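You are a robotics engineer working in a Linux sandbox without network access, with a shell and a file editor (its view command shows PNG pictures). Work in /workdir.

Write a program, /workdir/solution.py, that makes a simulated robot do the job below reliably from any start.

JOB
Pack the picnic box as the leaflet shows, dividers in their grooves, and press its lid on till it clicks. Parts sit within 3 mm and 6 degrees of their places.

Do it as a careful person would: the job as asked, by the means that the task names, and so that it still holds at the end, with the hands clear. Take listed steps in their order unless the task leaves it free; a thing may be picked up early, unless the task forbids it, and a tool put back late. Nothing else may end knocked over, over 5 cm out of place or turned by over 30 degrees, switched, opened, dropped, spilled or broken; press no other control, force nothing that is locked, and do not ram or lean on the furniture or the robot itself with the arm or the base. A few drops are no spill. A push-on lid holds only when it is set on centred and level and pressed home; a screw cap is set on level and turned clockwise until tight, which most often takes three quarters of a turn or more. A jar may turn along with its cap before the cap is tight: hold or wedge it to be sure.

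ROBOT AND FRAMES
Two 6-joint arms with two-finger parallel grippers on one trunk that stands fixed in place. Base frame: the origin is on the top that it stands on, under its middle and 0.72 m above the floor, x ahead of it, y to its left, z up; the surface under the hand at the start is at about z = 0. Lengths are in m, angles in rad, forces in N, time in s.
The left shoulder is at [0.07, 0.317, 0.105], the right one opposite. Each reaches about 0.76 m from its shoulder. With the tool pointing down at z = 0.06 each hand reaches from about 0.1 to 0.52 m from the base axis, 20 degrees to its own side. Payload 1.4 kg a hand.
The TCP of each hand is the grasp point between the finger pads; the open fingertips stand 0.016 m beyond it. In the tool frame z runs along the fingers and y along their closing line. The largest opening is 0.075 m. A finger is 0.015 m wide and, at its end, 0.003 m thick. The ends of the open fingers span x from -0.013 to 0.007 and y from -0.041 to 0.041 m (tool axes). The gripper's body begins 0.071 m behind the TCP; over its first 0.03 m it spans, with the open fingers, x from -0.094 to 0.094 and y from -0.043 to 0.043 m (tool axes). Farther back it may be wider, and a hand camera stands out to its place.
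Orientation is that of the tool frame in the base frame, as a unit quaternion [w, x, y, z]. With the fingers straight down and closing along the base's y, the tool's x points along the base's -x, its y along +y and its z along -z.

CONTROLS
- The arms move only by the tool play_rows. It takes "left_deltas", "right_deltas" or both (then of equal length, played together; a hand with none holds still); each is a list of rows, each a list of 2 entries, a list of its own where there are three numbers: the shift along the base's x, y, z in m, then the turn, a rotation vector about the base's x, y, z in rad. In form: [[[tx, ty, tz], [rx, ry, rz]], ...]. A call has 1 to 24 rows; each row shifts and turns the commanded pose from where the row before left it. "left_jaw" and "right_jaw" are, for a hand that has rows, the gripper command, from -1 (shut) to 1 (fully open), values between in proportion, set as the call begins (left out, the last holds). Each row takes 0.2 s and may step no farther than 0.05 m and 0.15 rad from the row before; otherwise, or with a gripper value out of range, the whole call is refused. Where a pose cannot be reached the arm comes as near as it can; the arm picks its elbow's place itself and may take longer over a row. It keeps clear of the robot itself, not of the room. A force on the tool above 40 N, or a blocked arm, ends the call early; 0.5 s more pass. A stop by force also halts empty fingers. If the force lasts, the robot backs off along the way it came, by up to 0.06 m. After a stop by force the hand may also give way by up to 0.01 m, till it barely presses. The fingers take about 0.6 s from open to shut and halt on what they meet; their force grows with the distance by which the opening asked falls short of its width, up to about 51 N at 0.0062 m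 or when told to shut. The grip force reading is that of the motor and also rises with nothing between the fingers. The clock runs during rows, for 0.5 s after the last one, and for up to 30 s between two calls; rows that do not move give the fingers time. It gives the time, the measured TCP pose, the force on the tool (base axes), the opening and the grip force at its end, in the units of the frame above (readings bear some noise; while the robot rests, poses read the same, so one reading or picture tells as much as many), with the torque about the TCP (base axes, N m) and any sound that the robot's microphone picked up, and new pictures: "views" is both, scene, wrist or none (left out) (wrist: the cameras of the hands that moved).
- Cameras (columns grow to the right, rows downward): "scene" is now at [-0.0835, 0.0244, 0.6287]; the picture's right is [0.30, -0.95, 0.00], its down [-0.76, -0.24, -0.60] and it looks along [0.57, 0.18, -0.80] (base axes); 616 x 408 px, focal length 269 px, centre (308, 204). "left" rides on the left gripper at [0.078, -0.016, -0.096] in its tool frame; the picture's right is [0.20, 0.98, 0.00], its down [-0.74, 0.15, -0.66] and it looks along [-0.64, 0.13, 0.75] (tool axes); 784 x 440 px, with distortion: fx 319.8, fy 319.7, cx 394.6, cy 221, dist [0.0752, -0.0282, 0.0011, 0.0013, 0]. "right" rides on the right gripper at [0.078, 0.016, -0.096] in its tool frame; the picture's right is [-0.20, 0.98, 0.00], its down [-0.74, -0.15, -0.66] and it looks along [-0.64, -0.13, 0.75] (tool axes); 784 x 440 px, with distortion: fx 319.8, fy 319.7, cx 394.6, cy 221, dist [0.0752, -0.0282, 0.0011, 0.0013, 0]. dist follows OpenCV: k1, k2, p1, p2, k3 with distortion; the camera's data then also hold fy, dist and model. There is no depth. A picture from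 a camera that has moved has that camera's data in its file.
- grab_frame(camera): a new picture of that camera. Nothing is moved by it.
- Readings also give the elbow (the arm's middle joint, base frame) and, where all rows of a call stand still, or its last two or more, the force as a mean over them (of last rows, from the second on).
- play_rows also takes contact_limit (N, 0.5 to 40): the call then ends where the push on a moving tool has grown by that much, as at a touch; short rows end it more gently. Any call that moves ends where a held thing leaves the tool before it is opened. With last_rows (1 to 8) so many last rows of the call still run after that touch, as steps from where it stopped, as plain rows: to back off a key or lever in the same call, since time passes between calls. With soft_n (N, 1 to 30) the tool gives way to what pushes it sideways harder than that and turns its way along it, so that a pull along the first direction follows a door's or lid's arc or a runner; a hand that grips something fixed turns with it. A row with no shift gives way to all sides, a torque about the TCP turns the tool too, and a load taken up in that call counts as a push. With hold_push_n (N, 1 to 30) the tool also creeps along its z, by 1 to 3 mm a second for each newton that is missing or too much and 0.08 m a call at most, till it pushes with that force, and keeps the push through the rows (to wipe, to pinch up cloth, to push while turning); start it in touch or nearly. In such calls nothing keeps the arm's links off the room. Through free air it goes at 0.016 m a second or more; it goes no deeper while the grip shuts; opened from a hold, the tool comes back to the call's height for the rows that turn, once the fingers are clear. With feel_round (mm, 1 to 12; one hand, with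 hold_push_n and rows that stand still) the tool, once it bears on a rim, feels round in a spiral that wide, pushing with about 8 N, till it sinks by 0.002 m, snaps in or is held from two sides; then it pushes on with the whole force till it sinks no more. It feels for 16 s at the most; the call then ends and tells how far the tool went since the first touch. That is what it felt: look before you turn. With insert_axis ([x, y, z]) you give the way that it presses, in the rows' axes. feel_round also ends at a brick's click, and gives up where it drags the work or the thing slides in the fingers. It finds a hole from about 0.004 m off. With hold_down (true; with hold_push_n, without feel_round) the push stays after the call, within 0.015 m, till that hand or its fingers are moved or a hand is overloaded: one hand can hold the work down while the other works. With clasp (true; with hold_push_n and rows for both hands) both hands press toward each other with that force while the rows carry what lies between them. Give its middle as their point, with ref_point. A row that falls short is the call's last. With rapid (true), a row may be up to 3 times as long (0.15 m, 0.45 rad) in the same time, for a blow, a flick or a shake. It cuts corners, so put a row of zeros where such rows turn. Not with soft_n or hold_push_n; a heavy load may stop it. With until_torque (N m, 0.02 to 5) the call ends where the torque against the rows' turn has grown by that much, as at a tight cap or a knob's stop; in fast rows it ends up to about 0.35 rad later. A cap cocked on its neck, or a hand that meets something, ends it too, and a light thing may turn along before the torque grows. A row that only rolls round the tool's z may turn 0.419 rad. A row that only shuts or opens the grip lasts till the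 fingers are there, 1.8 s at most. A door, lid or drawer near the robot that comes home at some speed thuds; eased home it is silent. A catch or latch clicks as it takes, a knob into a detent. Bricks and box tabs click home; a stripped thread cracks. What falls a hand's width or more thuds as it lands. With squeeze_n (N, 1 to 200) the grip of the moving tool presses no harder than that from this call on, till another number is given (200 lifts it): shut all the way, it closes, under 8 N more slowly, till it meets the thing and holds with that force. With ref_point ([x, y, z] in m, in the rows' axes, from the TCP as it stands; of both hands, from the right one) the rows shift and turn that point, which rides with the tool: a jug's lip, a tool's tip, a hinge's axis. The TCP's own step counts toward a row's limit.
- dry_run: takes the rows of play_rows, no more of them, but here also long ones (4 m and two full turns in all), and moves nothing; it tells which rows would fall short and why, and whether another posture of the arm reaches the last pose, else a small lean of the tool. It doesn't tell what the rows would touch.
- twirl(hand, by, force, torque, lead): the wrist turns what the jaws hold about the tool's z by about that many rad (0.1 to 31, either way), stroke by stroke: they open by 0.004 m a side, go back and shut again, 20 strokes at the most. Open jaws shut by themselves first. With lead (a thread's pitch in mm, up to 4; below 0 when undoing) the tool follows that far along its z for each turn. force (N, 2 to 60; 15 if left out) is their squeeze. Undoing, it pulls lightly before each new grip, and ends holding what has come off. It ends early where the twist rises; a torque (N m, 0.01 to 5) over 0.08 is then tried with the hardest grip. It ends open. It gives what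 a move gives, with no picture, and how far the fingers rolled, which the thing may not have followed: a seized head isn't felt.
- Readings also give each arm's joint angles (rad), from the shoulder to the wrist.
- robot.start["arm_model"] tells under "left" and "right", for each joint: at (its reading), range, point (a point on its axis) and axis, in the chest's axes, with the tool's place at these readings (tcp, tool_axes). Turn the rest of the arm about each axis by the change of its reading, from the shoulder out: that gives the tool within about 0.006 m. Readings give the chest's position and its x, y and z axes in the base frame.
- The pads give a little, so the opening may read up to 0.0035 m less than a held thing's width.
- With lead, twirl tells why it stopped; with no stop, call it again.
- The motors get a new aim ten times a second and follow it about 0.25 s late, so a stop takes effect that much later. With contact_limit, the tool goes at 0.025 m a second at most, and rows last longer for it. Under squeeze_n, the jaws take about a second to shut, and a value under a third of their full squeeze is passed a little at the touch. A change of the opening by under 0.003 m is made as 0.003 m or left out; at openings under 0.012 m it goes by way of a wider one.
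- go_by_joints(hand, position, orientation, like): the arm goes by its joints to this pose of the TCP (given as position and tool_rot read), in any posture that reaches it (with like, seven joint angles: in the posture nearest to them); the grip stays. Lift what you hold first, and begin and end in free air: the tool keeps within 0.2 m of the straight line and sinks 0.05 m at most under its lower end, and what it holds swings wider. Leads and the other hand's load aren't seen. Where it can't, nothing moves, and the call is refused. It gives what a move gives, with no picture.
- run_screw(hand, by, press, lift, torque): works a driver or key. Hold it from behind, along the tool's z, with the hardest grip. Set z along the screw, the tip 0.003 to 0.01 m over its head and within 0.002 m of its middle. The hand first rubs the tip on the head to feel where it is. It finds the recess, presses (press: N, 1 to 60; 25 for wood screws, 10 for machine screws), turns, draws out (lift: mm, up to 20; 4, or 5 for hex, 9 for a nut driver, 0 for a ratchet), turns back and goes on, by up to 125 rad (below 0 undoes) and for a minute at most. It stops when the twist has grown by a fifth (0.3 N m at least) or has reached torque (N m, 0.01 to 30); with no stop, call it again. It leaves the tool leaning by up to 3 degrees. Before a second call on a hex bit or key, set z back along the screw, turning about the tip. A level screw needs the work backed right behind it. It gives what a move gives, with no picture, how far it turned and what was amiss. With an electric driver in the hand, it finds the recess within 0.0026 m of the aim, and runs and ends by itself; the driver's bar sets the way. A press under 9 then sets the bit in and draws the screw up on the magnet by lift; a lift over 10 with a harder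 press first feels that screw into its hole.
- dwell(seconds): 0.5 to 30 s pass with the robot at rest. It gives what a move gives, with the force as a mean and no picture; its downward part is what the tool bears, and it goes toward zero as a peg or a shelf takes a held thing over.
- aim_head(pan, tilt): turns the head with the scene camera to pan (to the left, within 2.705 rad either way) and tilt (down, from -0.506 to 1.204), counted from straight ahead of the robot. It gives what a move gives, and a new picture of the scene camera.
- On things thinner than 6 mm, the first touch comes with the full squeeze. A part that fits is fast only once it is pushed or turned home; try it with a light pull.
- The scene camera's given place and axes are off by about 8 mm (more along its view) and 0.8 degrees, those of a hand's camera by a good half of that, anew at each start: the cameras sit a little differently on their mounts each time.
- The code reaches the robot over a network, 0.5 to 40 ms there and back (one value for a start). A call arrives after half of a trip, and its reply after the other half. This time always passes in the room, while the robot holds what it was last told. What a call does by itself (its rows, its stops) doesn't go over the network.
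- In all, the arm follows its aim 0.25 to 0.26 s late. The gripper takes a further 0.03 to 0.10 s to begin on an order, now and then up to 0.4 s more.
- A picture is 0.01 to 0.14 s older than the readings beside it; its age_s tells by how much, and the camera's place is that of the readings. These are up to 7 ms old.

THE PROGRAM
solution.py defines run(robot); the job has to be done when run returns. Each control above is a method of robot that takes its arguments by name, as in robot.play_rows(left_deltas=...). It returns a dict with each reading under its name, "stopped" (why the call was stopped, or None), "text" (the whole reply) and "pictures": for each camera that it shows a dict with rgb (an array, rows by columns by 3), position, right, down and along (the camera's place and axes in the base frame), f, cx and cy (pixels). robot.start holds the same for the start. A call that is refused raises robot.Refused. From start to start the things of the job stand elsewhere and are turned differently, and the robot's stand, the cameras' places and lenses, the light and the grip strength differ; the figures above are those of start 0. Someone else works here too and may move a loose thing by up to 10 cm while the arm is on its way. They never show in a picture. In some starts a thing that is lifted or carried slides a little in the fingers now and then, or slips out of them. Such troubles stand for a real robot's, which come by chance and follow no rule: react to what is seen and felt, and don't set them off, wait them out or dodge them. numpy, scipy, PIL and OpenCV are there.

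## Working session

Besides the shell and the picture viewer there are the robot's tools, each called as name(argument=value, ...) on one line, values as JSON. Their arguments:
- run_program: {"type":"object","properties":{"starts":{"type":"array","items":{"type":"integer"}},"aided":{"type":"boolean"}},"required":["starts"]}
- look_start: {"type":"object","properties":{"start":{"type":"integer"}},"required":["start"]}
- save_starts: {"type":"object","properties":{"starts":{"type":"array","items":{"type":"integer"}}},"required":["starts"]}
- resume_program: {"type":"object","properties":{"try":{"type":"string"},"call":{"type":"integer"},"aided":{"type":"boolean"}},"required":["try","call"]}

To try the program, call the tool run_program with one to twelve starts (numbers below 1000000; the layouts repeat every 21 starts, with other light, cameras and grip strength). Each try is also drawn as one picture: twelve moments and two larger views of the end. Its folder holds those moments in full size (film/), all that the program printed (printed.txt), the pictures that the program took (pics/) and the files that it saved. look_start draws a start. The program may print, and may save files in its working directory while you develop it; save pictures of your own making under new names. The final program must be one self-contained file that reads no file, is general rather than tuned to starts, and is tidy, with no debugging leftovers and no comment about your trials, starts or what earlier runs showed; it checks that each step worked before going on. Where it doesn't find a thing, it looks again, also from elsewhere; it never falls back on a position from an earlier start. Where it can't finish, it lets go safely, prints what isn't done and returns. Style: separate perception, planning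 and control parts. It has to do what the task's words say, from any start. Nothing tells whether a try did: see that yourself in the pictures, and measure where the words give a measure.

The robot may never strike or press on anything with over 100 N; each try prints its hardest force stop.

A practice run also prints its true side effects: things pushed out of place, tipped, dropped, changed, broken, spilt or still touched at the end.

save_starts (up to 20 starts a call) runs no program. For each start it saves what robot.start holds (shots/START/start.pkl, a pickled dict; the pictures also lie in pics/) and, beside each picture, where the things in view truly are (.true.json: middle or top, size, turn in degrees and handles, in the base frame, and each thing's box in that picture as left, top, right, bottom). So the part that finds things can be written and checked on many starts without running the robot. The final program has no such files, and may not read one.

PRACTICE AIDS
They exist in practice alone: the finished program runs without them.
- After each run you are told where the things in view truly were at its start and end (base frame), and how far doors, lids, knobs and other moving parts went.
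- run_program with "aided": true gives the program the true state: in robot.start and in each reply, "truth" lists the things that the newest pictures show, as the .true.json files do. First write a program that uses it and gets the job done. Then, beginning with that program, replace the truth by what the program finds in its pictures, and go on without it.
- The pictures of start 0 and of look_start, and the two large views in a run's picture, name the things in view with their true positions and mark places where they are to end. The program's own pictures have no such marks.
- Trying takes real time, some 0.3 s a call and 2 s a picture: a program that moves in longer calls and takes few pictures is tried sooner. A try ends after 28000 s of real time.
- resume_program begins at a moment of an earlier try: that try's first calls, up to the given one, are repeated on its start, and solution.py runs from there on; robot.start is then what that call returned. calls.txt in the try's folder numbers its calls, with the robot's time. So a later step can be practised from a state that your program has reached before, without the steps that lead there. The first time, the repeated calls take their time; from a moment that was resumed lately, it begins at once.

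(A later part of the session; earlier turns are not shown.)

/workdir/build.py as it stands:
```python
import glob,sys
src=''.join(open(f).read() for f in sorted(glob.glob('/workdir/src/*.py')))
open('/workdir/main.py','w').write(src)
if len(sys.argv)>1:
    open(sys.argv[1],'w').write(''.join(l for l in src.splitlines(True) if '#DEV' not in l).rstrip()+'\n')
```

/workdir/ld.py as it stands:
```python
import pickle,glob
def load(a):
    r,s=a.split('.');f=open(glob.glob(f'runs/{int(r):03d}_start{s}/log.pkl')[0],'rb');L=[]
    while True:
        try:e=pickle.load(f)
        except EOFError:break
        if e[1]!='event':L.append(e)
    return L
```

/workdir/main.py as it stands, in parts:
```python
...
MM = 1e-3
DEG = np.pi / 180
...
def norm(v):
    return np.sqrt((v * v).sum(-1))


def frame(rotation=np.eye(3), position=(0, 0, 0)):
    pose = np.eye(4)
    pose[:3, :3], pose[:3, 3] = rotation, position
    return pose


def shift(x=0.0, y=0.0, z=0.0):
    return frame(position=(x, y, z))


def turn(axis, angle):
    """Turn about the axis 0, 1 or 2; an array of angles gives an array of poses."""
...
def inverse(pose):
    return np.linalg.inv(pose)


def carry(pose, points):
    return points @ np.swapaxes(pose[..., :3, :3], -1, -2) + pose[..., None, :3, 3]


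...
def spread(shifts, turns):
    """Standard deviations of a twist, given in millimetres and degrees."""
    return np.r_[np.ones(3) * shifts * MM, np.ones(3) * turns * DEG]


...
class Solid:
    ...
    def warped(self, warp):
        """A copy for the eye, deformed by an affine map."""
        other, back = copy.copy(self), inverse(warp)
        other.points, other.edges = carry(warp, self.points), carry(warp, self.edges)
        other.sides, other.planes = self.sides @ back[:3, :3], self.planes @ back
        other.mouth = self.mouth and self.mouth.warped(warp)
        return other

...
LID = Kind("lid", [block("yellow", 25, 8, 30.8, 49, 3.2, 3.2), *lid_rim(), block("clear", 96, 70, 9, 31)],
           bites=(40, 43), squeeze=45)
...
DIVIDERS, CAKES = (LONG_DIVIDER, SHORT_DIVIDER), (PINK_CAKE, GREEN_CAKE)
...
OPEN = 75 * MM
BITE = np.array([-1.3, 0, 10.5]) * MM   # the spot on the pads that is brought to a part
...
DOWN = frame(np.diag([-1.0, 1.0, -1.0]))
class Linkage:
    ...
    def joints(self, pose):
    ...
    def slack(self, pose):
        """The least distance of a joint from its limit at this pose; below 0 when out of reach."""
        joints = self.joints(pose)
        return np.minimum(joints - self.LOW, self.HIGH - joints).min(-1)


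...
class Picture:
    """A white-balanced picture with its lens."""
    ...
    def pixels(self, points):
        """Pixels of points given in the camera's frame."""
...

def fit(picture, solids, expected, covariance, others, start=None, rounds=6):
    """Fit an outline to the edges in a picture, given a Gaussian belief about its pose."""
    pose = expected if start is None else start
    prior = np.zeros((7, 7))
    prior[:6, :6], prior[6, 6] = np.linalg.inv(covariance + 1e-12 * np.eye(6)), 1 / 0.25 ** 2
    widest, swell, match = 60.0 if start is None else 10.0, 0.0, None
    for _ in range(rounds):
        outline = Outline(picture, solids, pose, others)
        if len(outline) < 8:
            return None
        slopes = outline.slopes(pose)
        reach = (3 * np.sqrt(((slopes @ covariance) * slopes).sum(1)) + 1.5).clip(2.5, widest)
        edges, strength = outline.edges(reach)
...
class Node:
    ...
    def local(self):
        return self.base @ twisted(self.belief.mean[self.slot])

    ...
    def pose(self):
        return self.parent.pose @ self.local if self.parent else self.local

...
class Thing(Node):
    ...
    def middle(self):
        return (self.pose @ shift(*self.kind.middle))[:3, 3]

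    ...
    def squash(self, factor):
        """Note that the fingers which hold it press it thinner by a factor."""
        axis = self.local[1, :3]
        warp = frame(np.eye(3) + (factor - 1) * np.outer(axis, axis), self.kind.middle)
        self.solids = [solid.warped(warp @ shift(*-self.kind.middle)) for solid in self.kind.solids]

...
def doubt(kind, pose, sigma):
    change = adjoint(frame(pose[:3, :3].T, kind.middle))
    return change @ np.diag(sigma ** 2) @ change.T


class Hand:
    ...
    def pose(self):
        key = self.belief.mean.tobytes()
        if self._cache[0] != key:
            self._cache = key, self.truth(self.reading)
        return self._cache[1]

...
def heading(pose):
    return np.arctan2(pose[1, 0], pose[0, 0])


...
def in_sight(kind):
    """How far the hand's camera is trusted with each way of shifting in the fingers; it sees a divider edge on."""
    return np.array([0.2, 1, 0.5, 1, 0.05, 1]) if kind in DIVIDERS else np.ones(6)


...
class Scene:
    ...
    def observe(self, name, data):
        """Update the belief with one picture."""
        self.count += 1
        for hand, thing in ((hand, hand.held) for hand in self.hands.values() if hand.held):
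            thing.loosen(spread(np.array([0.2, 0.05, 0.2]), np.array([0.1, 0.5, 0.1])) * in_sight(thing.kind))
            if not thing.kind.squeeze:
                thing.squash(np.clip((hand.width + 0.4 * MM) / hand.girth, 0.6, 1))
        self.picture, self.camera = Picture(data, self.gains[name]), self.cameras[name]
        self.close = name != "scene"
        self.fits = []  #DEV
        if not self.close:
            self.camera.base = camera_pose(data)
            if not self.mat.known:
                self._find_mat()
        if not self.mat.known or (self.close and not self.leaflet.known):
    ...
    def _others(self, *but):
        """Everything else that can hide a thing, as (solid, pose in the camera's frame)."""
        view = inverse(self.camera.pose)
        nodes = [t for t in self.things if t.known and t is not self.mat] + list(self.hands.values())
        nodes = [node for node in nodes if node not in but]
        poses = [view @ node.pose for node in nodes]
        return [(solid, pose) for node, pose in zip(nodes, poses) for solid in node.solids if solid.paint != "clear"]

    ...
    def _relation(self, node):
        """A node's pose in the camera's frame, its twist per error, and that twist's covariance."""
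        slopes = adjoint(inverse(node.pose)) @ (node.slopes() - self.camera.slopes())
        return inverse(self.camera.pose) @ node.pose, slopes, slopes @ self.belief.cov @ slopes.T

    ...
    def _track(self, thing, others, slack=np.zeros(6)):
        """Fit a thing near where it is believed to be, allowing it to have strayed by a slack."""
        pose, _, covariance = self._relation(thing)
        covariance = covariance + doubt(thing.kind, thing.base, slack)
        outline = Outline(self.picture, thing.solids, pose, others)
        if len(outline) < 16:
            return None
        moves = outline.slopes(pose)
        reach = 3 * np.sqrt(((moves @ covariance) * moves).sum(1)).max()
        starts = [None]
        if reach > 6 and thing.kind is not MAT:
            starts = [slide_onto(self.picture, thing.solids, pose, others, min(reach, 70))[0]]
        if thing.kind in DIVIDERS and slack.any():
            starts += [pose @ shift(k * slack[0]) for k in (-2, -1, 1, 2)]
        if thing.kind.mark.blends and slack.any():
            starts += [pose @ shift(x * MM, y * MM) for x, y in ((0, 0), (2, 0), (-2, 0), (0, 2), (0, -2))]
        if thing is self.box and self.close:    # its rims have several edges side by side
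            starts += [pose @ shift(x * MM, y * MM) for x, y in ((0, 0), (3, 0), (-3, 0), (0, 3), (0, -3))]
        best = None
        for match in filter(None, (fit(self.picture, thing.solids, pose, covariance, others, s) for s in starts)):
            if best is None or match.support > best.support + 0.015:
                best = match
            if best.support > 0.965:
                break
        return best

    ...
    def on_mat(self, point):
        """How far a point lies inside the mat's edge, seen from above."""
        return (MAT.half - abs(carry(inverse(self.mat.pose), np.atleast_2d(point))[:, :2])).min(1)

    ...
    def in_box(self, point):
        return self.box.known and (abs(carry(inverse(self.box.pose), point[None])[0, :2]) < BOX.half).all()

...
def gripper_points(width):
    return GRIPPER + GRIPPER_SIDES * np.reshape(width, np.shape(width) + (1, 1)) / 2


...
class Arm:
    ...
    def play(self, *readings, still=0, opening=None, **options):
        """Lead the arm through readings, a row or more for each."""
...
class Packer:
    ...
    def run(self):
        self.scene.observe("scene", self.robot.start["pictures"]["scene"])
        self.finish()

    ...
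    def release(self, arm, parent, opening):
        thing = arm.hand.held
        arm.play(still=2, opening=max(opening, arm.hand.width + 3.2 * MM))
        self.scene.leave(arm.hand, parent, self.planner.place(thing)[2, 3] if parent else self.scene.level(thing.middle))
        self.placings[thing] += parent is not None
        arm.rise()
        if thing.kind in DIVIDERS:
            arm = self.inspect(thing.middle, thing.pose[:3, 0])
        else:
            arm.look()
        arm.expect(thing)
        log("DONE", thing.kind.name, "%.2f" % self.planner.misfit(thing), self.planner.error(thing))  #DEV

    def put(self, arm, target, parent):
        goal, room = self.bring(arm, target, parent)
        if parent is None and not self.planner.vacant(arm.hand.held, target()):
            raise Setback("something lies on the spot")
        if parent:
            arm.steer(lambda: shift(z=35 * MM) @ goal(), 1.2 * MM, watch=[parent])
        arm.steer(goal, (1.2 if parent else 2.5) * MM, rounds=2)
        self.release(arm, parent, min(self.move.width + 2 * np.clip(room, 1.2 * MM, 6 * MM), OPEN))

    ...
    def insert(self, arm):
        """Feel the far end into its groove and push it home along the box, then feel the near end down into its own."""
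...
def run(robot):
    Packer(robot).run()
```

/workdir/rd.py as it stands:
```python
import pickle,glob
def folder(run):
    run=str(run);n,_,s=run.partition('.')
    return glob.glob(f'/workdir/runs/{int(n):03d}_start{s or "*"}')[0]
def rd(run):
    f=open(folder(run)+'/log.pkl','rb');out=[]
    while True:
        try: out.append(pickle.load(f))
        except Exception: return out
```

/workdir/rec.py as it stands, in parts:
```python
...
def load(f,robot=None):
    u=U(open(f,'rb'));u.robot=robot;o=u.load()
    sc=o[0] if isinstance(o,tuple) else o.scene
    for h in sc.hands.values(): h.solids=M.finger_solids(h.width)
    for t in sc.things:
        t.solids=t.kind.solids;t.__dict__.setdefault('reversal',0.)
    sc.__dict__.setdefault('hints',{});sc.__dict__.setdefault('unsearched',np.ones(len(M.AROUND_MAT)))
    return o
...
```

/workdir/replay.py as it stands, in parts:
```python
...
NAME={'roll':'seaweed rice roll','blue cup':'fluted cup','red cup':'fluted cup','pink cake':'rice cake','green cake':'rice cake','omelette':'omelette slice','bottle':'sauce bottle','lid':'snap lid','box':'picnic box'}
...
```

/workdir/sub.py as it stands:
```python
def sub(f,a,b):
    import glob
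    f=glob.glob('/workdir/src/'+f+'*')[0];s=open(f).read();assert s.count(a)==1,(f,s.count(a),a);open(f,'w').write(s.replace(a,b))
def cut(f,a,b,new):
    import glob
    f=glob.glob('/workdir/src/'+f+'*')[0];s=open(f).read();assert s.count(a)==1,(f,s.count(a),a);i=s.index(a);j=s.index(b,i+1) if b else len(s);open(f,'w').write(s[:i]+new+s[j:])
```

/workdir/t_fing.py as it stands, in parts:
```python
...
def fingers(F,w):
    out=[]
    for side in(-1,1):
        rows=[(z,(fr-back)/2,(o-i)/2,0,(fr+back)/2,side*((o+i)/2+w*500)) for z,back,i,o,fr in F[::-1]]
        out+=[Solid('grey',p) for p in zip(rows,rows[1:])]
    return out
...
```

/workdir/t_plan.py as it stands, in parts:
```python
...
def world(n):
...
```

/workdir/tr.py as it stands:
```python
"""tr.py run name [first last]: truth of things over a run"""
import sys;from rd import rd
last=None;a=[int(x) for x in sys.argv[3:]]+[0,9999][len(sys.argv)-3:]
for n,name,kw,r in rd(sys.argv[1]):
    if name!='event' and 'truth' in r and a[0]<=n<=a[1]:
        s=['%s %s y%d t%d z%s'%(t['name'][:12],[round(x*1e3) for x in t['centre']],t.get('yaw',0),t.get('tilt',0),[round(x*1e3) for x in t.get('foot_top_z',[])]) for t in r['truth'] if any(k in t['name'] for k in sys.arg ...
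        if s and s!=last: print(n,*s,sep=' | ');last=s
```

```bash
cd /workdir && cat > inh.py <<'EOF'
"""inh.py run.. : in-hand middle (tool frame, mm): at take, and estimate/truth at the last look before the descent"""
import sys,glob,re,rec,main as M,numpy as np,collections,pickle
from main import *
from replay import NAME
np.set_printoptions(precision=1,suppress=True,sign=' ',floatmode='fixed')
R=collections.defaultdict(list)
verbose=[a for a in sys.argv[1:] if not a[0].isdigit()]
for arg in [a for a in sys.argv[1:] if a[0].isdigit()]:
 n,_,s=arg.partition('.')
 for d in sorted(glob.glob(f'/workdir/runs/{int(n):03d}_start{s or "*"}')):
    st=d.split('start')[-1];cur=None;rows=[]
    def flush():
        if rows:
            k,kind,prior,est,true,tl,w=rows[-1];true=np.mean([r[4] for r in rows[-3:]],0)
            R[kind].append([prior-true,est-true])
            if kind in verbose: print(n,st,k,kind,'prior-true',prior-true,'est-true',est-true,'tilt est/true',tl,'w %.1f'%w)
    for f in sorted(glob.glob(d+'/snap/[0-9]*[lr].pkl')):
        sc,nm,data,tr=rec.load(f);h=sc.hands[nm];t=h.held
        key=None if t is None else t.base.tobytes()
        if key!=cur: flush();rows=[];cur=key
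        if t is None or not t.kind.small or not sc.in_box(t.middle) or t.middle[2]<.048 or not sc.box.sure: continue
        b=[x for x in tr if x['name']=='picnic box']
        if not b: continue
        sc.observe(nm,data);b=b[0]
        yaw=b['yaw']+180*round((heading(sc.box.pose)/DEG-b['yaw'])/180);TB=shift(*b['centre'][:2],.006)@turn(2,yaw*DEG)
        c=[(carry(sc.box.pose@inverse(TB),np.array([x['centre']]))[0],x) for x in tr if x['name']==NAME.get(t.kind.name,t.kind.name)]
        if not c: continue
        p,x=min(c,key=lambda q:norm(q[0]-t.middle))
        mid=lambda P:carry(P,t.kind.middle[None])[0]*1e3
        rows.append((int(f[-9:-5]),t.kind.name.split()[-1],mid(t.base),mid(t.local),carry(inverse(h.pose),p[None])[0]*1e3,'%.0f/%d'%(np.arccos(min(1,abs(t.pose[2,2])))/DEG,x['tilt']),(h.girth-h.width)*1e3))
    flush()
for k,v in R.items():
    v=np.array(v);print(k,len(v),'prior-true | est-true\n  med',*np.median(v,0),' sd',*v.std(0),' max',*abs(v).max(0))
EOF
time python3 inh.py 28 31 cake
```

```text
28 1 379 cake prior-true [-0.1 -0.2  0.4] est-true [ 0.4  0.1 -0.0] tilt est/true 0/2 w 3.1
28 1 404 cake prior-true [-0.4 -0.6  0.4] est-true [-0.5 -0.5 -0.0] tilt est/true 0/1 w 2.8
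28 13 295 cake prior-true [-0.3 -0.6  0.3] est-true [ 0.2 -0.3 -0.2] tilt est/true 0/3 w 3.2
28 13 324 cake prior-true [ 0.7 -0.6 -0.9] est-true [ 1.1 -0.4 -1.2] tilt est/true 1/1 w 4.6
28 13 385 cake prior-true [-2.5  0.0  0.5] est-true [-2.0  0.3  0.1] tilt est/true 1/179 w 2.4
28 13 490 cake prior-true [-0.7  0.2 -0.9] est-true [-0.3  0.6 -1.6] tilt est/true 0/179 w 4.3
28 13 523 cake prior-true [-0.3 -0.2 -1.4] est-true [-0.5 -0.2 -1.6] tilt est/true 1/179 w 2.8
28 14 367 cake prior-true [ 0.5 -0.7  0.1] est-true [ 1.1 -0.3 -0.6] tilt est/true 0/1 w 3.1
28 14 408 cake prior-true [-1.1  0.4  1.2] est-true [-0.8  0.5  1.0] tilt est/true 0/1 w 4.3
28 3 323 cake prior-true [-0.2  0.3 -1.7] est-true [ 0.0  0.5 -2.2] tilt est/true 1/1 w 11.2
28 3 346 cake prior-true [-1.6 -0.1  1.0] est-true [-1.3 -0.1  0.8] tilt est/true 0/2 w 4.7
28 5 366 cake prior-true [-0.3  0.6  0.1] est-true [ 1.0  0.3 -1.8] tilt est/true 0/2 w 2.5
28 5 399 cake prior-true [ 1.3  1.1 -1.4] est-true [ 0.9  0.8 -1.9] tilt est/true 0/1 w 3.4
28 5 422 cake prior-true [-1.3 -0.9 -0.1] est-true [-1.6 -0.9 -0.1] tilt est/true 0/0 w 4.9
28 5 569 cake prior-true [ 0.5 -1.5 -1.1] est-true [ 0.9 -1.8 -1.2] tilt est/true 0/1 w 6.6
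28 9 361 cake prior-true [-0.6  0.1  0.3] est-true [ 2.1  0.0 -3.7] tilt est/true 1/4 w 7.3
28 9 384 cake prior-true [-0.2 -1.2  0.6] est-true [ 1.7 -1.0 -2.7] tilt est/true 0/3 w 3.3
28 9 412 cake prior-true [ 1.3 -1.3 -1.6] est-true [ 2.6 -1.0 -1.8] tilt est/true 0/1 w 7.1
28 9 613 cake prior-true [ 16.5   3.7 -50.8] est-true [ 16.5   3.7 -50.8] tilt est/true 0/0 w 3.1
28 9 642 cake prior-true [-1.7 -0.2  1.4] est-true [-1.4 -0.3  1.4] tilt est/true 1/13 w 3.1
28 9 671 cake prior-true [ 1.2 -0.5 -2.6] est-true [ 1.8 -0.3 -2.6] tilt est/true 0/4 w 10.3
31 0 318 cake prior-true [ 1.0 -1.0 -0.2] est-true [ 1.2 -0.7 -0.7] tilt est/true 0/2 w 2.8
31 0 343 cake prior-true [-0.6 -0.1  0.9] est-true [ 1.7 -0.2 -2.0] tilt est/true 1/4 w 2.7
31 16 302 cake prior-true [-0.1  0.5  0.4] est-true [ 0.1  0.7 -0.1] tilt est/true 0/1 w 2.5
31 16 332 cake prior-true [ 0.1  0.0  0.5] est-true [ 0.1  0.4  0.1] tilt est/true 0/2 w 2.4
31 19 373 cake prior-true [-0.3 -0.4  0.3] est-true [ 0.1 -0.2 -0.1] tilt est/true 1/1 w 3.9
31 19 415 cake prior-true [-1.0 -0.6  0.4] est-true [-1.3 -0.5  0.5] tilt est/true 0/1 w 2.7
31 2 292 cake prior-true [ 0.0  0.7  0.7] est-true [ 0.2  1.0 -0.0] tilt est/true 1/1 w 4.3
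31 2 334 cake prior-true [-0.7 -0.7  1.0] est-true [-0.9 -0.5  0.7] tilt est/true 0/1 w 2.2
31 4 319 cake prior-true [-0.6  0.6 -0.1] est-true [ 3.8 -0.1 -6.5] tilt est/true 0/9 w 4.4
31 9 379 cake prior-true [-0.3  0.1  2.3] est-true [ 0.7 -0.0 -2.2] tilt est/true 1/3 w 2.7
31 9 416 cake prior-true [-0.6  0.6  0.2] est-true [-0.5  0.8 -0.4] tilt est/true 0/0 w 2.2
31 9 437 cake prior-true [-2.0  1.3  1.7] est-true [-1.5  1.3  1.6] tilt est/true 0/3 w 2.7
31 9 480 cake prior-true [-1.1  0.3 -0.0] est-true [-0.6  0.2  0.1] tilt est/true 0/2 w 4.7
31 9 670 cake prior-true [ 0.8 -0.9 -0.9] est-true [ 1.4 -0.6 -1.0] tilt est/true 1/1 w 3.5
31 9 705 cake prior-true [-0.2  0.3 -1.4] est-true [ 0.1  0.4 -1.4] tilt est/true 0/1 w 4.7
roll 51 prior-true | est-true
  med [-0.5  0.2  0.1] [-0.8  0.3  0.2]  sd [ 1.6  0.5  0.8] [ 0.6  0.5  0.6]  max [ 9.2  1.2  2.5] [ 2.6  1.3  1.2]
cup 31 prior-true | est-true
  med [-0.4  0.1 -0.6] [-0.4  0.1 -0.9]  sd [ 1.1  0.6  0.8] [ 1.0  0.6  0.7]  max [ 2.7  1.3  2.4] [ 2.4  1.4  2.5]
cake 36 prior-true | est-true
  med [-0.3 -0.1  0.2] [ 0.2 -0.1 -0.7]  sd [ 2.9  0.9  8.4] [ 2.9  0.9  8.3]  max [ 16.5   3.7  50.8] [ 16.5   3.7  50.8]
omelette 23 prior-true | est-true
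  med [-0.7 -0.1 -1.5] [-0.4 -0.1  0.0]  sd [ 1.2  0.6  1.8] [ 0.8  0.6  0.7]  max [ 2.8  1.9  6.6] [ 2.0  1.9  1.8]
bottle 11 prior-true | est-true
  med [-0.2 -0.2 -0.0] [ 0.0 -0.2 -0.6]  sd [ 0.8  0.5  0.6] [ 0.4  0.5  0.5]  max [ 2.2  1.2  1.2] [ 1.0  1.2  1.3]
real	2m34.314s
user	2m53.289s
sys	0m3.909s
```

```bash
cd /workdir && cat > a.py <<'EOF'
import sys,glob,re,rec,main as M,numpy as np,collections,pickle
from main import *
np.set_printoptions(precision=1,suppress=True,sign=' ',floatmode='fixed')
R=collections.defaultdict(list)
for d in sorted(glob.glob('/workdir/runs/031_start*')+glob.glob('/workdir/runs/028_start*')):
    ks=[int(l.split()[0]) for l in open(d+'/dev.txt') if 'bring room' in l]
    fs=sorted(glob.glob(d+'/snap/[0-9]*[lr].pkl'))
    for k in ks:
        f=next((f for f in fs if int(f[-9:-5])>k),None)
        if not f: continue
        sc,nm,data,tr=rec.load(f);h=sc.hands[nm];t=h.held
        if t is None or not t.kind.small or t.kind.squeeze: continue
        pic=Picture(data,sc.gains[nm]);sc.camera=sc.cameras[nm];pose=sc._relation(t)[0];others=sc._others(t)
        fac=np.clip((h.width+.4*MM)/h.girth,.6,1);axis=t.local[1,:3];row=[fac]
        mid=carry(pose,t.kind.middle[None])[0]
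        for ey,e in ((1,0),(1,.25),(1,.5),(.5,0),(.5,.25)):
            warp=frame(fac**-e*np.eye(3)+(fac**ey-fac**-e)*np.outer(axis,axis),t.kind.middle)
            so=[s.warped(warp@shift(*-t.kind.middle)) for s in t.kind.solids]
            m=fit(pic,so,pose,doubt(t.kind,t.base,spread(np.array([4,1,4]),np.array([1,3,1]))),others)
            row+=[(norm(carry(m.pose,t.kind.middle[None])[0])-norm(mid))*1e3,m.snugness*100] if m else [np.nan]*2
        R[t.kind.name.split()[-1]].append(row)
for k,v in R.items():
    v=np.array(v);print(k,len(v))
    for lo,hi in ((.6,.85),(.85,.89),(.89,.92),(.92,1.01)):
        w=v[(v[:,0]>=lo)&(v[:,0]<hi)]
        if len(w): print('  ',lo,hi,len(w),np.nanmedian(w[:,1:],0))
EOF
time python3 a.py
```

```text
roll 64
   0.6 0.85 1 [  1.4  74.3   0.6  58.4   1.1  50.8   2.6  47.5  11.1  58.0]
   0.85 0.89 3 [ 0.5 74.3  3.2 58.2 -0.0 48.9  1.2 51.6  5.3 62.6]
   0.89 0.92 5 [-0.0 70.4  0.9 59.9  2.5 44.7  0.5 56.2  3.5 70.1]
   0.92 1.01 55 [  0.2  75.9   1.2  66.4   1.1  58.4   1.3  60.1   2.6  70.2]
cake 46
   0.6 0.85 6 [-1.5 40.5 -0.4 29.3 -0.4 25.7  2.7 64.5  4.1 56.3]
   0.85 0.89 10 [-1.0 47.1  0.3 39.3  0.2 31.8  0.7 72.6  2.1 60.2]
   0.89 0.92 13 [-1.2 49.0  0.1 41.9  0.6 36.2 -0.0 58.8  0.7 53.3]
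   0.92 1.01 17 [-0.3 50.2  0.6 45.9  0.5 41.6  0.5 57.9  1.2 60.3]
omelette 28
   0.89 0.92 1 [ 0.1 77.6  2.0 67.4  5.4 70.9 -0.1 63.6  2.8 72.7]
   0.92 1.01 27 [  1.2  68.3   1.9  69.5   2.2  62.6   2.0  62.5   3.3  66.1]
real	0m20.248s
user	0m19.973s
sys	0m0.252s
```

```bash
cd /workdir && awk '$1>=372 && $1<=446' runs/031_start9/dev.txt | grep -v ' look ' | cut -d' ' -f1-2,8- | cut -c1-150 | grep -v travel; python3 tr.py 31.9 "rice cake,fluted cup" 372 490 | cut -c1-220 | sed 's/fluted //g; s/rice //g'
```

```text
 374   slide [ 0.7 -0.4  1.2  3.9  1.7 -1.6] [-2.  -0.1 -0.3]
 375   miss [ -0.9  -0.1  -1.7 -16.8 -13.   -6.4]
 376   slide [ 0.   0.6  0.9 -1.   0.5  2.7] [-1.6  0.8 -0.7]
 377   miss [ -0.4  -0.1  -1.2 -10.2  -7.3  -6.2]
 378   slide [ 0.  -0.3  0.2 -0.8 -0.   0.9] [-1.9  0.6 -1.5]
 379   miss [ 0.2 -0.  -0.2 -4.6 -7.7 -5.6]
 380   slide [ 0.2  0.5  0.4 -1.9 -0.3  0.1] [ 0.6 -0.1  0.2]
 381   miss [-1.7 -0.1 -2.1  3.4  3.2 -5.1]
 382   slide [-0.3  0.3  0.5  0.6 -1.5 -0.7] [ 1.3 -0.6  0.4]
 383   miss [ 1.4  0.6  0.8 -4.3 -4.1  3.2]
 385   slide [-0.5  0.6 -1.7  5.4  3.3  0.1] [ 0.2 -0.5 -1.3]
 386 pink cake 2.77 [ 6.4  5.3 -0.2  0.2  0.1  0. ]
 386  pink cake
 392 pink cake left [1.6 1.4] [410.  285.6  29.8] tilt 0 True
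 397   slide [-0.8 -0.  -0.5  1.6  3.9 -1.7] [ 0.1 -0.9 -0.4]
 398   miss [ 1.  -0.9  1.2 -3.3 -4.4 -1.7]
 399   slide [ 0.3 -0.1  0.9  0.1  1.4 -0.2] [-2.1 -0.3  0.4]
 400   miss [-0.3 -0.1 -1.2 -0.5  0.7 -2.5]
 401 nip 4.3 1 7.0 4.5
 403 nip 4.3 1 4.7 2.3
 405 nip 4.3 1 2.7 0.0
 407   slide [ 0.9  0.1 -0.6  4.   1.1 -1.8] [-1.5  0.1 -1.1]
 408 room 4.406909061697259
 411   slide [ 0.2  0.1  1.  -2.   0.6 -2.4] [-3.  -0.1 -0.5]
 412   miss [-0.4 -0.3 -1.6 -0.6 -2.9  2.7]
 413   slide [ 0.8  0.3  1.2  2.5  1.8 -2.6] [1.4 0.6 1. ]
 414   miss [-0.9 -0.7 -1.  -3.2 -3.9  2.7]
 415   slide [ 1.3  0.8  0.6 -0.6  2.1 -2.6] [-2.1 -0.3 -1.3]
 416   miss [-1.3  0.2 -0.7 -3.6 -2.4  6.9]
 417   slide [-0.4 -0.6  0.2 -1.3 -3.8 -2.5] [-1.4  0.6 -0.6]
 418   miss [ 0.7 -0.3 -0.4  3.5  2.7  1.8]
 420   slide [ 0.1  0.2 -1.5  2.6  3.1 -2.7] [ 0.2  0.9 -0.4]
 421 pink cake 0.54 [ 1.4  0.7  0.   0.1 -0.1  0. ]
 421  pink cake
 421 pink cake 0.54
 421  green cake
 421 green cake left [ 0.7 10. ] [233.6 231.3  21.6] tilt 2 True
 426   slide [ 0.3 -0.2  0.5  0.6 -0.2 -0.4] [-0.4  0.2 -0.1]
 427   miss [ -0.   -0.   -0.6   1.   -6.5 -17.3]
 428   slide [-0.3  0.7 -0.2 -0.5 -1.9  2.7] [-0.6  0.  -0.1]
 429   miss [ 0.7 -0.3  0.2  0.5  9.7 -6.6]
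 430 nip 10.3 1 2.7 0.6
 432   slide [-0.5  0.9 -0.3  1.5 -2.5 -1.8] [ 0.5  0.8 -1.2]
 433 room 3.8672727304181893
 436   slide [ 0.3  0.6 -0.3  1.  -2.9  0.7] [-0.7  0.5 -0.5]
 437   miss [-0.  -0.9  0.4  0.8  1.2 -7.9]
 438   slide [-0.6  0.3 -0.6 -1.2  2.8  2. ] [ 0.5 -0.1 -1.1]
 439   miss [  2.3   0.4  -2.3   2.4 -34.4  -7.2]
 440   slide [-0.1  0.2  0.5 -1.7 -3.1  2.2] [ 0.8 -0.5  0.2]
 441   miss [ 0.9  0.8 -0.9 -7.5 15.  -9.2]
 443   slide [ 1.   0.9 -1.6  3.6  2.3  2.3] [-0.6  0.2 -0.5]
 444 green cake 1.14 [ 2.1  2.7  0.1 -0.2  0.1  0. ]
 444  green cake
372 | cup [421, 299, 21] y129 t0 z[10, 33] | cake [422, 301, 88] y86 t0 z[73, 104] | cup [384, 265, 21] y-40 t0 z[10, 33] | cake [245, 239, 22] y-75 t0 z[6, 37]
374 | cup [421, 299, 21] y129 t0 z[10, 33] | cake [421, 302, 68] y86 t1 z[52, 83] | cup [384, 265, 21] y-40 t0 z[10, 33] | cake [245, 239, 22] y-75 t0 z[6, 37]
376 | cup [421, 299, 21] y129 t0 z[10, 33] | cake [421, 302, 67] y86 t2 z[50, 83] | cup [384, 265, 21] y-40 t0 z[10, 33] | cake [245, 239, 22] y-75 t0 z[6, 37]
378 | cup [421, 299, 21] y129 t0 z[10, 33] | cake [420, 302, 65] y86 t3 z[49, 82] | cup [384, 265, 21] y-40 t0 z[10, 33] | cake [245, 239, 22] y-75 t0 z[6, 37]
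380 | cup [421, 299, 21] y129 t0 z[10, 33] | cake [421, 302, 31] y85 t1 z[15, 47] | cup [384, 265, 21] y-40 t0 z[10, 33] | cake [245, 239, 22] y-75 t0 z[6, 37]
382 | cup [421, 299, 21] y129 t0 z[10, 33] | cake [419, 302, 29] y84 t0 z[14, 45] | cup [384, 265, 21] y-40 t0 z[10, 33] | cake [245, 239, 22] y-75 t0 z[6, 37]
384 | cup [420, 290, 24] y147 t10 z[8, 41] | cake [423, 293, 32] y94 t10 z[14, 51] | cup [384, 265, 21] y-40 t0 z[10, 33] | cake [245, 239, 22] y-75 t0 z[6, 37]
385 | cup [418, 290, 21] y147 t0 z[10, 33] | cake [420, 291, 30] y94 t0 z[14, 45] | cup [380, 263, 21] y-37 t0 z[10, 33] | cake [245, 239, 22] y-75 t0 z[6, 37]
401 | cup [418, 290, 21] y147 t0 z[10, 33] | cake [421, 291, 30] y94 t0 z[14, 45] | cup [380, 263, 21] y-37 t0 z[10, 33] | cake [245, 239, 22] y-75 t0 z[6, 37]
403 | cup [418, 290, 21] y147 t0 z[10, 33] | cake [421, 291, 30] y93 t0 z[14, 45] | cup [380, 263, 21] y-37 t0 z[10, 33] | cake [245, 239, 22] y-75 t0 z[6, 37]
405 | cup [418, 290, 21] y147 t0 z[10, 33] | cake [420, 291, 29] y93 t0 z[14, 45] | cup [380, 263, 21] y-37 t0 z[10, 33] | cake [245, 239, 22] y-75 t0 z[6, 37]
406 | cup [418, 290, 21] y147 t0 z[10, 33] | cake [420, 291, 30] y93 t0 z[14, 45] | cup [380, 263, 21] y-37 t0 z[10, 33] | cake [245, 239, 22] y-75 t0 z[6, 37]
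407 | cup [418, 290, 21] y147 t0 z[10, 33] | cake [422, 292, 82] y93 t0 z[66, 97] | cup [380, 263, 21] y-37 t0 z[10, 33] | cake [245, 239, 22] y-75 t0 z[6, 37]
409 | cup [418, 290, 21] y147 t0 z[10, 33] | cake [422, 299, 81] y163 t1 z[66, 97] | cup [380, 263, 21] y-37 t0 z[10, 33] | cake [245, 239, 22] y-75 t0 z[6, 37]
411 | cup [418, 290, 21] y147 t0 z[10, 33] | cake [422, 301, 69] y163 t0 z[53, 84] | cup [380, 263, 21] y-37 t0 z[10, 33] | cake [245, 239, 22] y-75 t0 z[6, 37]
413 | cup [418, 290, 21] y147 t0 z[10, 33] | cake [422, 302, 68] y163 t0 z[52, 84] | cup [380, 263, 21] y-37 t0 z[10, 33] | cake [245, 239, 22] y-75 t0 z[6, 37]
415 | cup [418, 290, 21] y147 t0 z[10, 33] | cake [423, 301, 68] y163 t0 z[52, 83] | cup [380, 263, 21] y-37 t0 z[10, 33] | cake [245, 239, 22] y-75 t0 z[6, 37]
417 | cup [419, 296, 21] y147 t0 z[10, 33] | cake [421, 299, 36] y166 t7 z[18, 53] | cup [380, 263, 21] y-37 t0 z[10, 33] | cake [245, 239, 22] y-75 t0 z[6, 37]
419 | cup [419, 296, 21] y147 t0 z[10, 33] | cake [421, 299, 30] y167 t0 z[14, 45] | cup [380, 263, 21] y-37 t0 z[10, 33] | cake [245, 239, 22] y-75 t0 z[6, 37]
432 | cup [419, 296, 21] y147 t0 z[10, 33] | cake [421, 299, 30] y167 t0 z[14, 45] | cup [380, 263, 21] y-37 t0 z[10, 33] | cake [244, 240, 85] y-75 t0 z[70, 101]
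433 | cup [419, 296, 21] y147 t0 z[10, 33] | cake [421, 299, 30] y167 t0 z[14, 45] | cup [380, 263, 21] y-37 t0 z[10, 33] | cake [244, 240, 86] y-75 t0 z[70, 101]
434 | cup [419, 296, 21] y147 t0 z[10, 33] | cake [421, 299, 30] y167 t0 z[14, 45] | cup [380, 263, 21] y-37 t0 z[10, 33] | cake [384, 266, 86] y-36 t4 z[69, 103]
436 | cup [419, 296, 21] y147 t0 z[10, 33] | cake [421, 299, 30] y167 t0 z[14, 45] | cup [380, 263, 21] y-37 t0 z[10, 33] | cake [383, 264, 69] y-35 t3 z[52, 85]
438 | cup [419, 296, 21] y147 t0 z[10, 33] | cake [421, 299, 30] y167 t0 z[14, 45] | cup [380, 263, 21] y-37 t0 z[10, 33] | cake [382, 264, 33] y-36 t3 z[17, 50]
440 | cup [419, 296, 21] y147 t0 z[10, 33] | cake [421, 299, 30] y167 t0 z[14, 45] | cup [382, 264, 21] y-38 t0 z[10, 33] | cake [385, 264, 32] y-36 t1 z[16, 47]
442 | cup [419, 296, 21] y147 t0 z[10, 33] | cake [421, 299, 29] y167 t0 z[14, 45] | cup [382, 262, 21] y-41 t0 z[10, 33] | cake [384, 260, 30] y-39 t0 z[14, 45]
443 | cup [419, 296, 21] y147 t0 z[10, 33] | cake [421, 299, 29] y167 t0 z[14, 45] | cup [382, 262, 21] y-41 t0 z[10, 33] | cake [384, 260, 29] y-39 t0 z[14, 45]
461 | cup [419, 296, 21] y147 t0 z[10, 33] | cake [421, 299, 30] y167 t0 z[14, 45] | cup [382, 262, 21] y-41 t0 z[10, 33] | cake [384, 259, 30] y-39 t0 z[14, 45]
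462 | cup [419, 296, 21] y147 t0 z[10, 33] | cake [421, 299, 29] y167 t0 z[14, 45] | cup [382, 262, 21] y-41 t0 z[10, 33] | cake [384, 259, 29] y-39 t0 z[14, 45]
463 | cup [419, 296, 21] y147 t0 z[10, 33] | cake [421, 299, 29] y167 t0 z[14, 45] | cup [382, 262, 21] y-41 t0 z[10, 33] | cake [384, 259, 29] y-38 t0 z[14, 45]
464 | cup [419, 296, 21] y147 t0 z[10, 33] | cake [421, 299, 29] y167 t0 z[14, 45] | cup [382, 262, 21] y-41 t0 z[10, 33] | cake [384, 260, 29] y-38 t0 z[14, 45]
465 | cup [419, 296, 21] y147 t0 z[10, 33] | cake [421, 299, 29] y167 t0 z[14, 45] | cup [382, 262, 21] y-41 t0 z[10, 33] | cake [384, 259, 30] y-38 t0 z[14, 45]
466 | cup [419, 296, 21] y147 t0 z[10, 33] | cake [421, 299, 29] y167 t0 z[14, 45] | cup [382, 262, 21] y-41 t0 z[10, 33] | cake [384, 259, 29] y-38 t0 z[14, 45]
469 | cup [419, 296, 21] y147 t0 z[10, 33] | cake [421, 299, 30] y167 t0 z[14, 45] | cup [382, 262, 21] y-41 t0 z[10, 33] | cake [384, 259, 30] y-38 t0 z[14, 45]
471 | cup [419, 296, 21] y147 t0 z[10, 33] | cake [421, 299, 30] y167 t0 z[14, 45] | cup [382, 262, 21] y-41 t0 z[10, 33] | cake [384, 259, 82] y-38 t0 z[67, 98]
472 | cup [419, 296, 21] y147 t0 z[10, 33] | cake [421, 299, 30] y167 t0 z[14, 45] | cup [382, 262, 21] y-41 t0 z[10, 33] | cake [384, 259, 83] y-38 t0 z[67, 98]
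473 | cup [419, 296, 21] y147 t0 z[10, 33] | cake [421, 299, 30] y167 t0 z[14, 45] | cup [382, 262, 21] y-41 t0 z[10, 33] | cake [385, 263, 83] y103 t0 z[67, 99]
475 | cup [419, 296, 21] y147 t0 z[10, 33] | cake [421, 299, 30] y167 t0 z[14, 45] | cup [382, 262, 21] y-41 t0 z[10, 33] | cake [384, 266, 68] y104 t1 z[52, 84]
477 | cup [419, 296, 21] y147 t0 z[10, 33] | cake [421, 299, 30] y167 t0 z[14, 45] | cup [382, 262, 21] y-41 t0 z[10, 33] | cake [383, 265, 68] y104 t1 z[52, 84]
479 | cup [419, 296, 21] y147 t0 z[10, 33] | cake [421, 299, 30] y167 t0 z[14, 45] | cup [382, 262, 21] y-41 t0 z[10, 33] | cake [385, 265, 69] y105 t2 z[53, 85]
481 | cup [419, 296, 21] y147 t0 z[10, 33] | cake [421, 299, 30] y167 t0 z[14, 45] | cup [382, 262, 21] y-41 t0 z[10, 33] | cake [384, 265, 32] y105 t1 z[16, 48]
483 | cup [419, 296, 21] y147 t0 z[10, 33] | cake [421, 299, 29] y167 t0 z[14, 45] | cup [382, 262, 21] y-41 t0 z[10, 33] | cake [384, 265, 30] y105 t0 z[14, 45]
```

```bash
cd /workdir && cat > e.py <<'EOF'
from sub import *
sub('d','''    """How far the hand's camera is trusted with each way of shifting in the fingers; it sees a divider edge on."""
    return np.array([0.2, 1, 0.5, 1, 0.05, 1]) if kind in DIVIDERS else np.ones(6)''',
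'''    """How far the hand's camera is trusted with each way of shifting in the fingers.

    It sees a divider edge on, and a squashed cake's outline hardly tells how it leans.
    """
    return np.array([0.2, 1, 0.5, 1, 0.05, 1] if kind in DIVIDERS else [0.7, 1, 1, 1, 0.25, 1] if kind in CAKES else [1] * 6)''')
sub('d','''                thing.squash(np.clip((hand.width + 0.4 * MM) / hand.girth, 0.6, 1))''',
'''                thing.squash(np.clip((hand.width + 0.4 * MM) / hand.girth, 0.6, 1) ** (0.5 if thing.kind in CAKES else 1))''')
sub('c','''def fit(picture, solids, expected, covariance, others, start=None, rounds=6):
    """Fit an outline to the edges in a picture, given a Gaussian belief about its pose."""''',
'''def fit(picture, solids, expected, covariance, others, start=None, rounds=6, puff=0.25):
    """Fit an outline to the edges in a picture, given a Gaussian belief about its pose; it may swell by some pixels."""''')
sub('c','1 / 0.25 ** 2','1 / puff ** 2')
sub('d','''        best = None
        for match in filter(None, (fit(self.picture, thing.solids, pose, covariance, others, s) for s in starts)):''',
'''        best, puff = None, 4 if thing.kind in CAKES and isinstance(thing.parent, Hand) else 0.25
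        for match in filter(None, (fit(self.picture, thing.solids, pose, covariance, others, s, puff=puff) for s in starts)):''')
sub('f','''        arm.play(still=2, opening=max(opening, arm.hand.width + 3.2 * MM))
''','''        opening = min(max(opening, arm.hand.width + 3.2 * MM), OPEN)
        arm.play(still=2, opening=opening)
        if arm.hand.girth + 3 * MM < arm.hand.width < opening - 2.5 * MM:     # the fingers are wedged in something
            arm.play(still=2, opening=arm.hand.width - 3 * MM)
''')
sub('f','''        self.release(arm, parent, min(self.move.width + 2 * np.clip(room, 1.2 * MM, 6 * MM), OPEN))''',
'''        cupped = parent and arm.hand.held.kind in CAKES
        self.release(arm, parent, self.move.width + 2 * np.clip(room, 1.2 * MM, (1.7 if cupped else 6) * MM))''')
EOF
python3 e.py && python3 build.py && (python3 replay.py 31.4 309 323 | cut -c1-150; python3 replay.py 31.9 370 383 | cut -c1-150;  python3 replay.py 31.0 335 346 | cut -c1-150; python3 replay.py 28.9 355 390 | cut -c1-150)
python3 - <<'EOF'
import sys;sys.path.insert(0,'/workdir')
from ld import load
import numpy as np,glob
for r in ['31.0','31.2','31.9','31.16','31.19']:
    o=[];w={}
    for n,name,kw,rep in load(r):
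        if name=='play_rows':
            for h in('left','right'):
                if h+'_jaw' in kw and kw[h+'_jaw']>-1 and h in w:
                    ask=(kw[h+'_jaw']+1)/2*75;got=rep[h+'_grip_width']*1e3
                    if ask>w[h]+1 and got<ask-1.2: o.append((n,round(w[h],1),round(ask,1),round(got,1)))
                w[h]=rep[h+'_grip_width']*1e3
    print(r,o)
EOF
```

```text
313 l H err(0.1 -0.7 0.6) true(-65.1 -22.6 78.0) t1/1 box95 LD99 SD89 PC100 lid99
315 l H err(-0.2 -0.9 0.1) true(-67.2 -26.2 57.0) t6/6 box91 LD100 SD94 PC98 lid98
317 l H err(0.1 -0.7 -0.1) true(-65.8 -26.2 56.0) t8/8 box92 LD100 SD93 PC98 lid96
319 l H err(0.1 -1.3 0.1) true(-65.1 -26.9 53.0) t9/9 box91 LD64 SD96 PC98 lid97
321 l H err(-0.6 -1.2 0.4) true(-65.1 -26.9 23.0) t10/0 WIDE box92 LD99 SD89 WIDE PC72 lid99
323 l H err(-1.0 -2.2 4.7) true(-65.1 -25.5 23.0) t15/0 box90 LD98 SD94 WIDE PC82 lid98
373 l H err(-0.9 -1.9 -0.7) true(-65.1 -24.0 82.0) t0/0 box99 LD100 SD95 PC93 GC96 lid98
375 l H err(-0.7 -1.5 -1.9) true(-65.1 -25.5 62.0) t1/1 box100 LD100 SD95 PC88 GC100 lid98
377 l H err(-0.4 -1.9 -1.8) true(-65.1 -25.5 61.0) t1/2 box99 LD100 SD97 PC86 GC93 lid98
379 l H err(-0.7 -1.7 -1.2) true(-64.3 -26.2 59.0) t2/3 box100 LD100 SD96 PC88 GC91 lid98
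381 l H err(-1.5 -1.0 -0.6) true(-65.1 -25.5 25.0) t3/1 box91 LD93 SD94 PC83 GC83
383 l H err(-0.3 -1.6 -1.6) true(-63.6 -26.9 23.0) t2/0 box85 LD100 SD99 PC84 GC83
337 l H err(0.5 -0.2 -0.5) true(-17.0 -26.9 78.0) t1/2 box89 LD100 SD59 GC96
339 l H err(0.2 0.5 -1.0) true(-13.4 -23.3 60.0) t1/2 box89 LD95 SD72 GC98
341 l H err(0.5 0.4 -0.8) true(-14.1 -24.0 60.0) t2/3 box90 LD97 SD71 GC96
343 l H err(0.7 0.1 -1.3) true(-13.4 -24.7 59.0) t2/4 box89 LD99 SD65 GC94
345 l H err(0.7 -0.1 -0.9) true(-11.3 -24.0 24.0) t2/4 box94 LD86 SD74 GC88
359 l H err(-0.4 -0.5 -0.1) true(-64.3 -26.2 75.0) t1/0 box99 LD100 SD92 PC92 GC94 lid100
361 l H err(-0.1 -0.7 -0.2) true(-66.5 -26.9 58.0) t4/4 box97 LD100 SD92 PC92 GC98 lid100
363 l H err(0.2 -0.2 0.1) true(-65.1 -26.9 23.0) t5/0 box90 LD100 SD100 PC66 GC79
366 l B err(0.4 -0.1 -0.5) true(-65.8 -26.2 24.0) t0/0 box95 LD100 SD94 PC96 GC95 lid95
369 l T err(-0.4 0.1 -2.7) true(103.9 -105.4 16.0) t2/0 box65 LD97 SD94 WIDE GC96
372 l T err(-0.7 0.1 -2.7) true(103.9 -105.4 16.0) t2/0 box49 LD87 SD84 GC91
374 l T err(-0.7 0.1 -2.3) true(103.9 -105.4 16.0) t2/0 box48 SD81 GC97
380 l H err(0.6 0.6 -0.9) true(-12.7 -25.5 78.0) t1/1 box94 LD84 SD2 PC97 GC71 lid85
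382 l H err(1.2 -0.0 -0.4) true(-14.8 -26.2 61.0) t1/3 box92 LD84 SD8 PC89 GC81 lid87
384 l H err(0.7 0.2 -0.3) true(-15.6 -24.0 59.0) t1/3 box88 LD85 SD9 PC94 GC81 lid86
386 l H err(1.1 -0.3 -0.2) true(-15.6 -24.0 23.0) t1/0 box84 LD86 SD8 PC100 GC66 lid97
389 l B err(0.7 -0.2 0.6) true(-10.6 -21.9 23.0) t1/0 box91 LD87 SD10 PC100 GC92 lid87
31.0 []
31.2 [(185, 37.7, 39.3, 37.7)]
31.9 [(625, 54.0, 55.4, 54.0)]
31.16 []
31.19 [(191, 38.0, 39.3, 38.0), (247, 38.0, 39.3, 38.0)]
```

```bash
cd /workdir && cat > a.py <<'EOF'
from t_plan import *
for n in range(21):
    sc=world(n);o=''
    for t in sc.parts+[sc.lid]:
        if not t.known: o+=' ?'+t.kind.name;continue
        h=min(sc.hands.values(),key=lambda h:norm((t.middle-h.linkage.base)[:2]));d=(t.middle-h.linkage.base)[:2]
        if norm(d)>.66:
            o+=f' {t.kind.name}:{norm(d):.3f} mat{sc.on_mat(t.middle)[0]*1e3:.0f} az{np.arctan2(d[1],d[0])/DEG:.0f}'
            if t.kind is LID: o+=f' rel{((heading(t.pose)-np.arctan2(d[1],d[0]))/DEG+90)%180-90:.0f}'
    print(n,o)
EOF
python3 a.py
```

```text
0  lid:0.693 mat63 az15 rel-69
1  ?green cake
2 
3  roll:0.690 mat-16 az36
4  roll:0.671 mat1 az35 lid:0.671 mat78 az16 rel-52
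5 
6  roll:0.673 mat-71 az41
7 
8  roll:0.681 mat5 az31 roll:0.672 mat-13 az36 ?green cake lid:0.687 mat64 az16 rel26
9  lid:0.669 mat76 az14 rel35
10 
11  roll:0.682 mat5 az30
12  roll:0.682 mat3 az31 lid:0.673 mat75 az14 rel-63
13 
14  roll:0.671 mat15 az30 ?roll
15  roll:0.698 mat-11 az30
16  roll:0.683 mat3 az31
17  ?roll
18  roll:0.703 mat-14 az30
19  roll:0.695 mat-9 az31 lid:0.707 mat49 az16 rel-54
20  roll:0.737 mat-21 az24
```

```bash
cd /workdir && cat > a.py <<'EOF'
from t_plan import *
sc=world(20);h=sc.hands['left'];L=h.linkage
for z,w in ((25,46),(30,0)):
  print('bite height',z,'width',w)
  for phi in (0,15,-15,30,-30,45,-45,60,-60,90,-90,110,-110):
    best=(0,)
    for th in np.arange(40,85,1.):
        for psi in range(-30,31,5):
            R=turn(2,psi*DEG)@turn(1,-th*DEG)@turn(2,phi*DEG)@DOWN@shift(*-BITE)
            P=shift(z=z*MM)@R;pts=carry(P,gripper_points(w*MM));far=pts[:,0]<-.03
            if pts[far,2].min()<.0085 or pts[:,2].min()<.001: continue
            rs=np.arange(.66,.8,.002);PP=np.array([shift(*(L.base+(r,0,0)))@P for r in rs]);ok=L.slack(PP)>.04
            if ok.any() and rs[ok].max()>best[0]: best=(rs[ok].max(),th,psi,np.arcsin(abs(R[2,1]))/DEG,L.joints(PP[np.flatnonzero(ok)[-1]]))
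    print(phi,*[np.round(b,3) for b in best])
EOF
python3 a.py; grep -n "SPAN\|LOW" src/*.py | cut -c1-150; python3 - <<'EOF'
import pickle
st=pickle.load(open('/workdir/shots/20/start.pkl','rb'));print(st['arm_model']['left']['range'])
EOF
```

```text
bite height 25 width 46
0 0.698 54.0 -5 0.0 [ 0.02  1.24  0.5   0.46 -0.09 -0.06]
15 0.696 53.0 0 11.929 [ 0.02  1.24  0.5   0.48 -0.01  0.25]
-15 0.696 53.0 -5 11.929 [-0.    1.23  0.51  0.47 -0.07 -0.31]
30 0.708 55.0 5 24.178 [0.02 1.26 0.5  0.42 0.06 0.56]
-30 0.708 55.0 -10 24.178 [ 0.    1.25  0.51  0.43 -0.14 -0.62]
45 0.724 58.0 5 36.846 [0.03 1.29 0.49 0.34 0.05 0.81]
-45 0.724 58.0 -15 36.846 [ 0.01  1.28  0.51  0.35 -0.23 -0.93]
60 0.716 53.0 15 43.76 [0.01 1.27 0.49 0.47 0.2  1.2 ]
-60 0.716 53.0 -15 43.76 [-0.01  1.27  0.49  0.47 -0.2  -1.2 ]
90 0.734 54.0 10 54.0 [0.03 1.3  0.53 0.38 0.12 1.66]
-90 0.734 54.0 -20 54.0 [ 0.01  1.3   0.52  0.42 -0.29 -1.79]
110 0.714 45.0 5 41.641 [0.05 1.27 0.51 0.58 0.03 1.95]
-110 0.714 45.0 -5 41.641 [-0.05  1.27  0.51  0.58 -0.03 -1.95]
bite height 30 width 0
0 0.704 56.0 -5 0.0 [ 0.02  1.24  0.52  0.41 -0.09 -0.06]
15 0.702 55.0 0 12.24 [ 0.02  1.23  0.51  0.43 -0.02  0.25]
-15 0.702 55.0 -10 12.24 [ 0.02  1.24  0.5   0.45 -0.16 -0.37]
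30 0.71 56.0 5 24.489 [0.02 1.25 0.52 0.4  0.06 0.56]
-30 0.71 56.0 -10 24.489 [ 0.    1.24  0.53  0.41 -0.14 -0.62]
45 0.73 60.0 10 37.761 [0.01 1.28 0.52 0.3  0.14 0.87]
-45 0.73 60.0 -15 37.761 [ 0.01  1.29  0.5   0.32 -0.23 -0.92]
60 0.742 62.0 10 49.876 [0.02 1.31 0.53 0.23 0.14 1.12]
-60 0.742 62.0 -15 49.876 [ 0.    1.3   0.53  0.24 -0.23 -1.17]
90 0.754 61.0 15 61.0 [0.   1.35 0.51 0.24 0.23 1.7 ]
-90 0.754 61.0 -15 61.0 [-0.    1.35  0.51  0.24 -0.23 -1.7 ]
110 0.722 48.0 5 44.293 [0.05 1.26 0.55 0.5  0.03 1.95]
-110 0.722 48.0 -10 44.293 [-0.03  1.24  0.59  0.48 -0.11 -2.02]
src/b_parts.py:208:    LOW = np.array([-2.5, -1.535, 0.45, -1.535, -1.535, -2.059])
src/b_parts.py:211:    SPAN = 0.504
src/b_parts.py:239:        excess = (out - np.sqrt((self.SPAN ** 2 - up ** 2).clip(0))).clip(0)
src/b_parts.py:254:        return np.minimum(joints - self.LOW, self.HIGH - joints).min(-1)
src/f_control.py:72:        rocked = (joints + amount * way).clip(np.minimum(linkage.LOW, joints), np.maximum(linkage.HIGH, joints))
src/f_control.py:115:        eased = np.r_[joints[:3], joints.clip(linkage.LOW + 0.03, linkage.HIGH - 0.03)[3:]]
[[-2.58309, 3.01942], [-1.53589, 2.05949], [0.0, 0.0], [0.03491, 3.05433], [-1.53589, 1.53589], [0.03491, 3.10669], [-2.05949, 2.05949]]
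```

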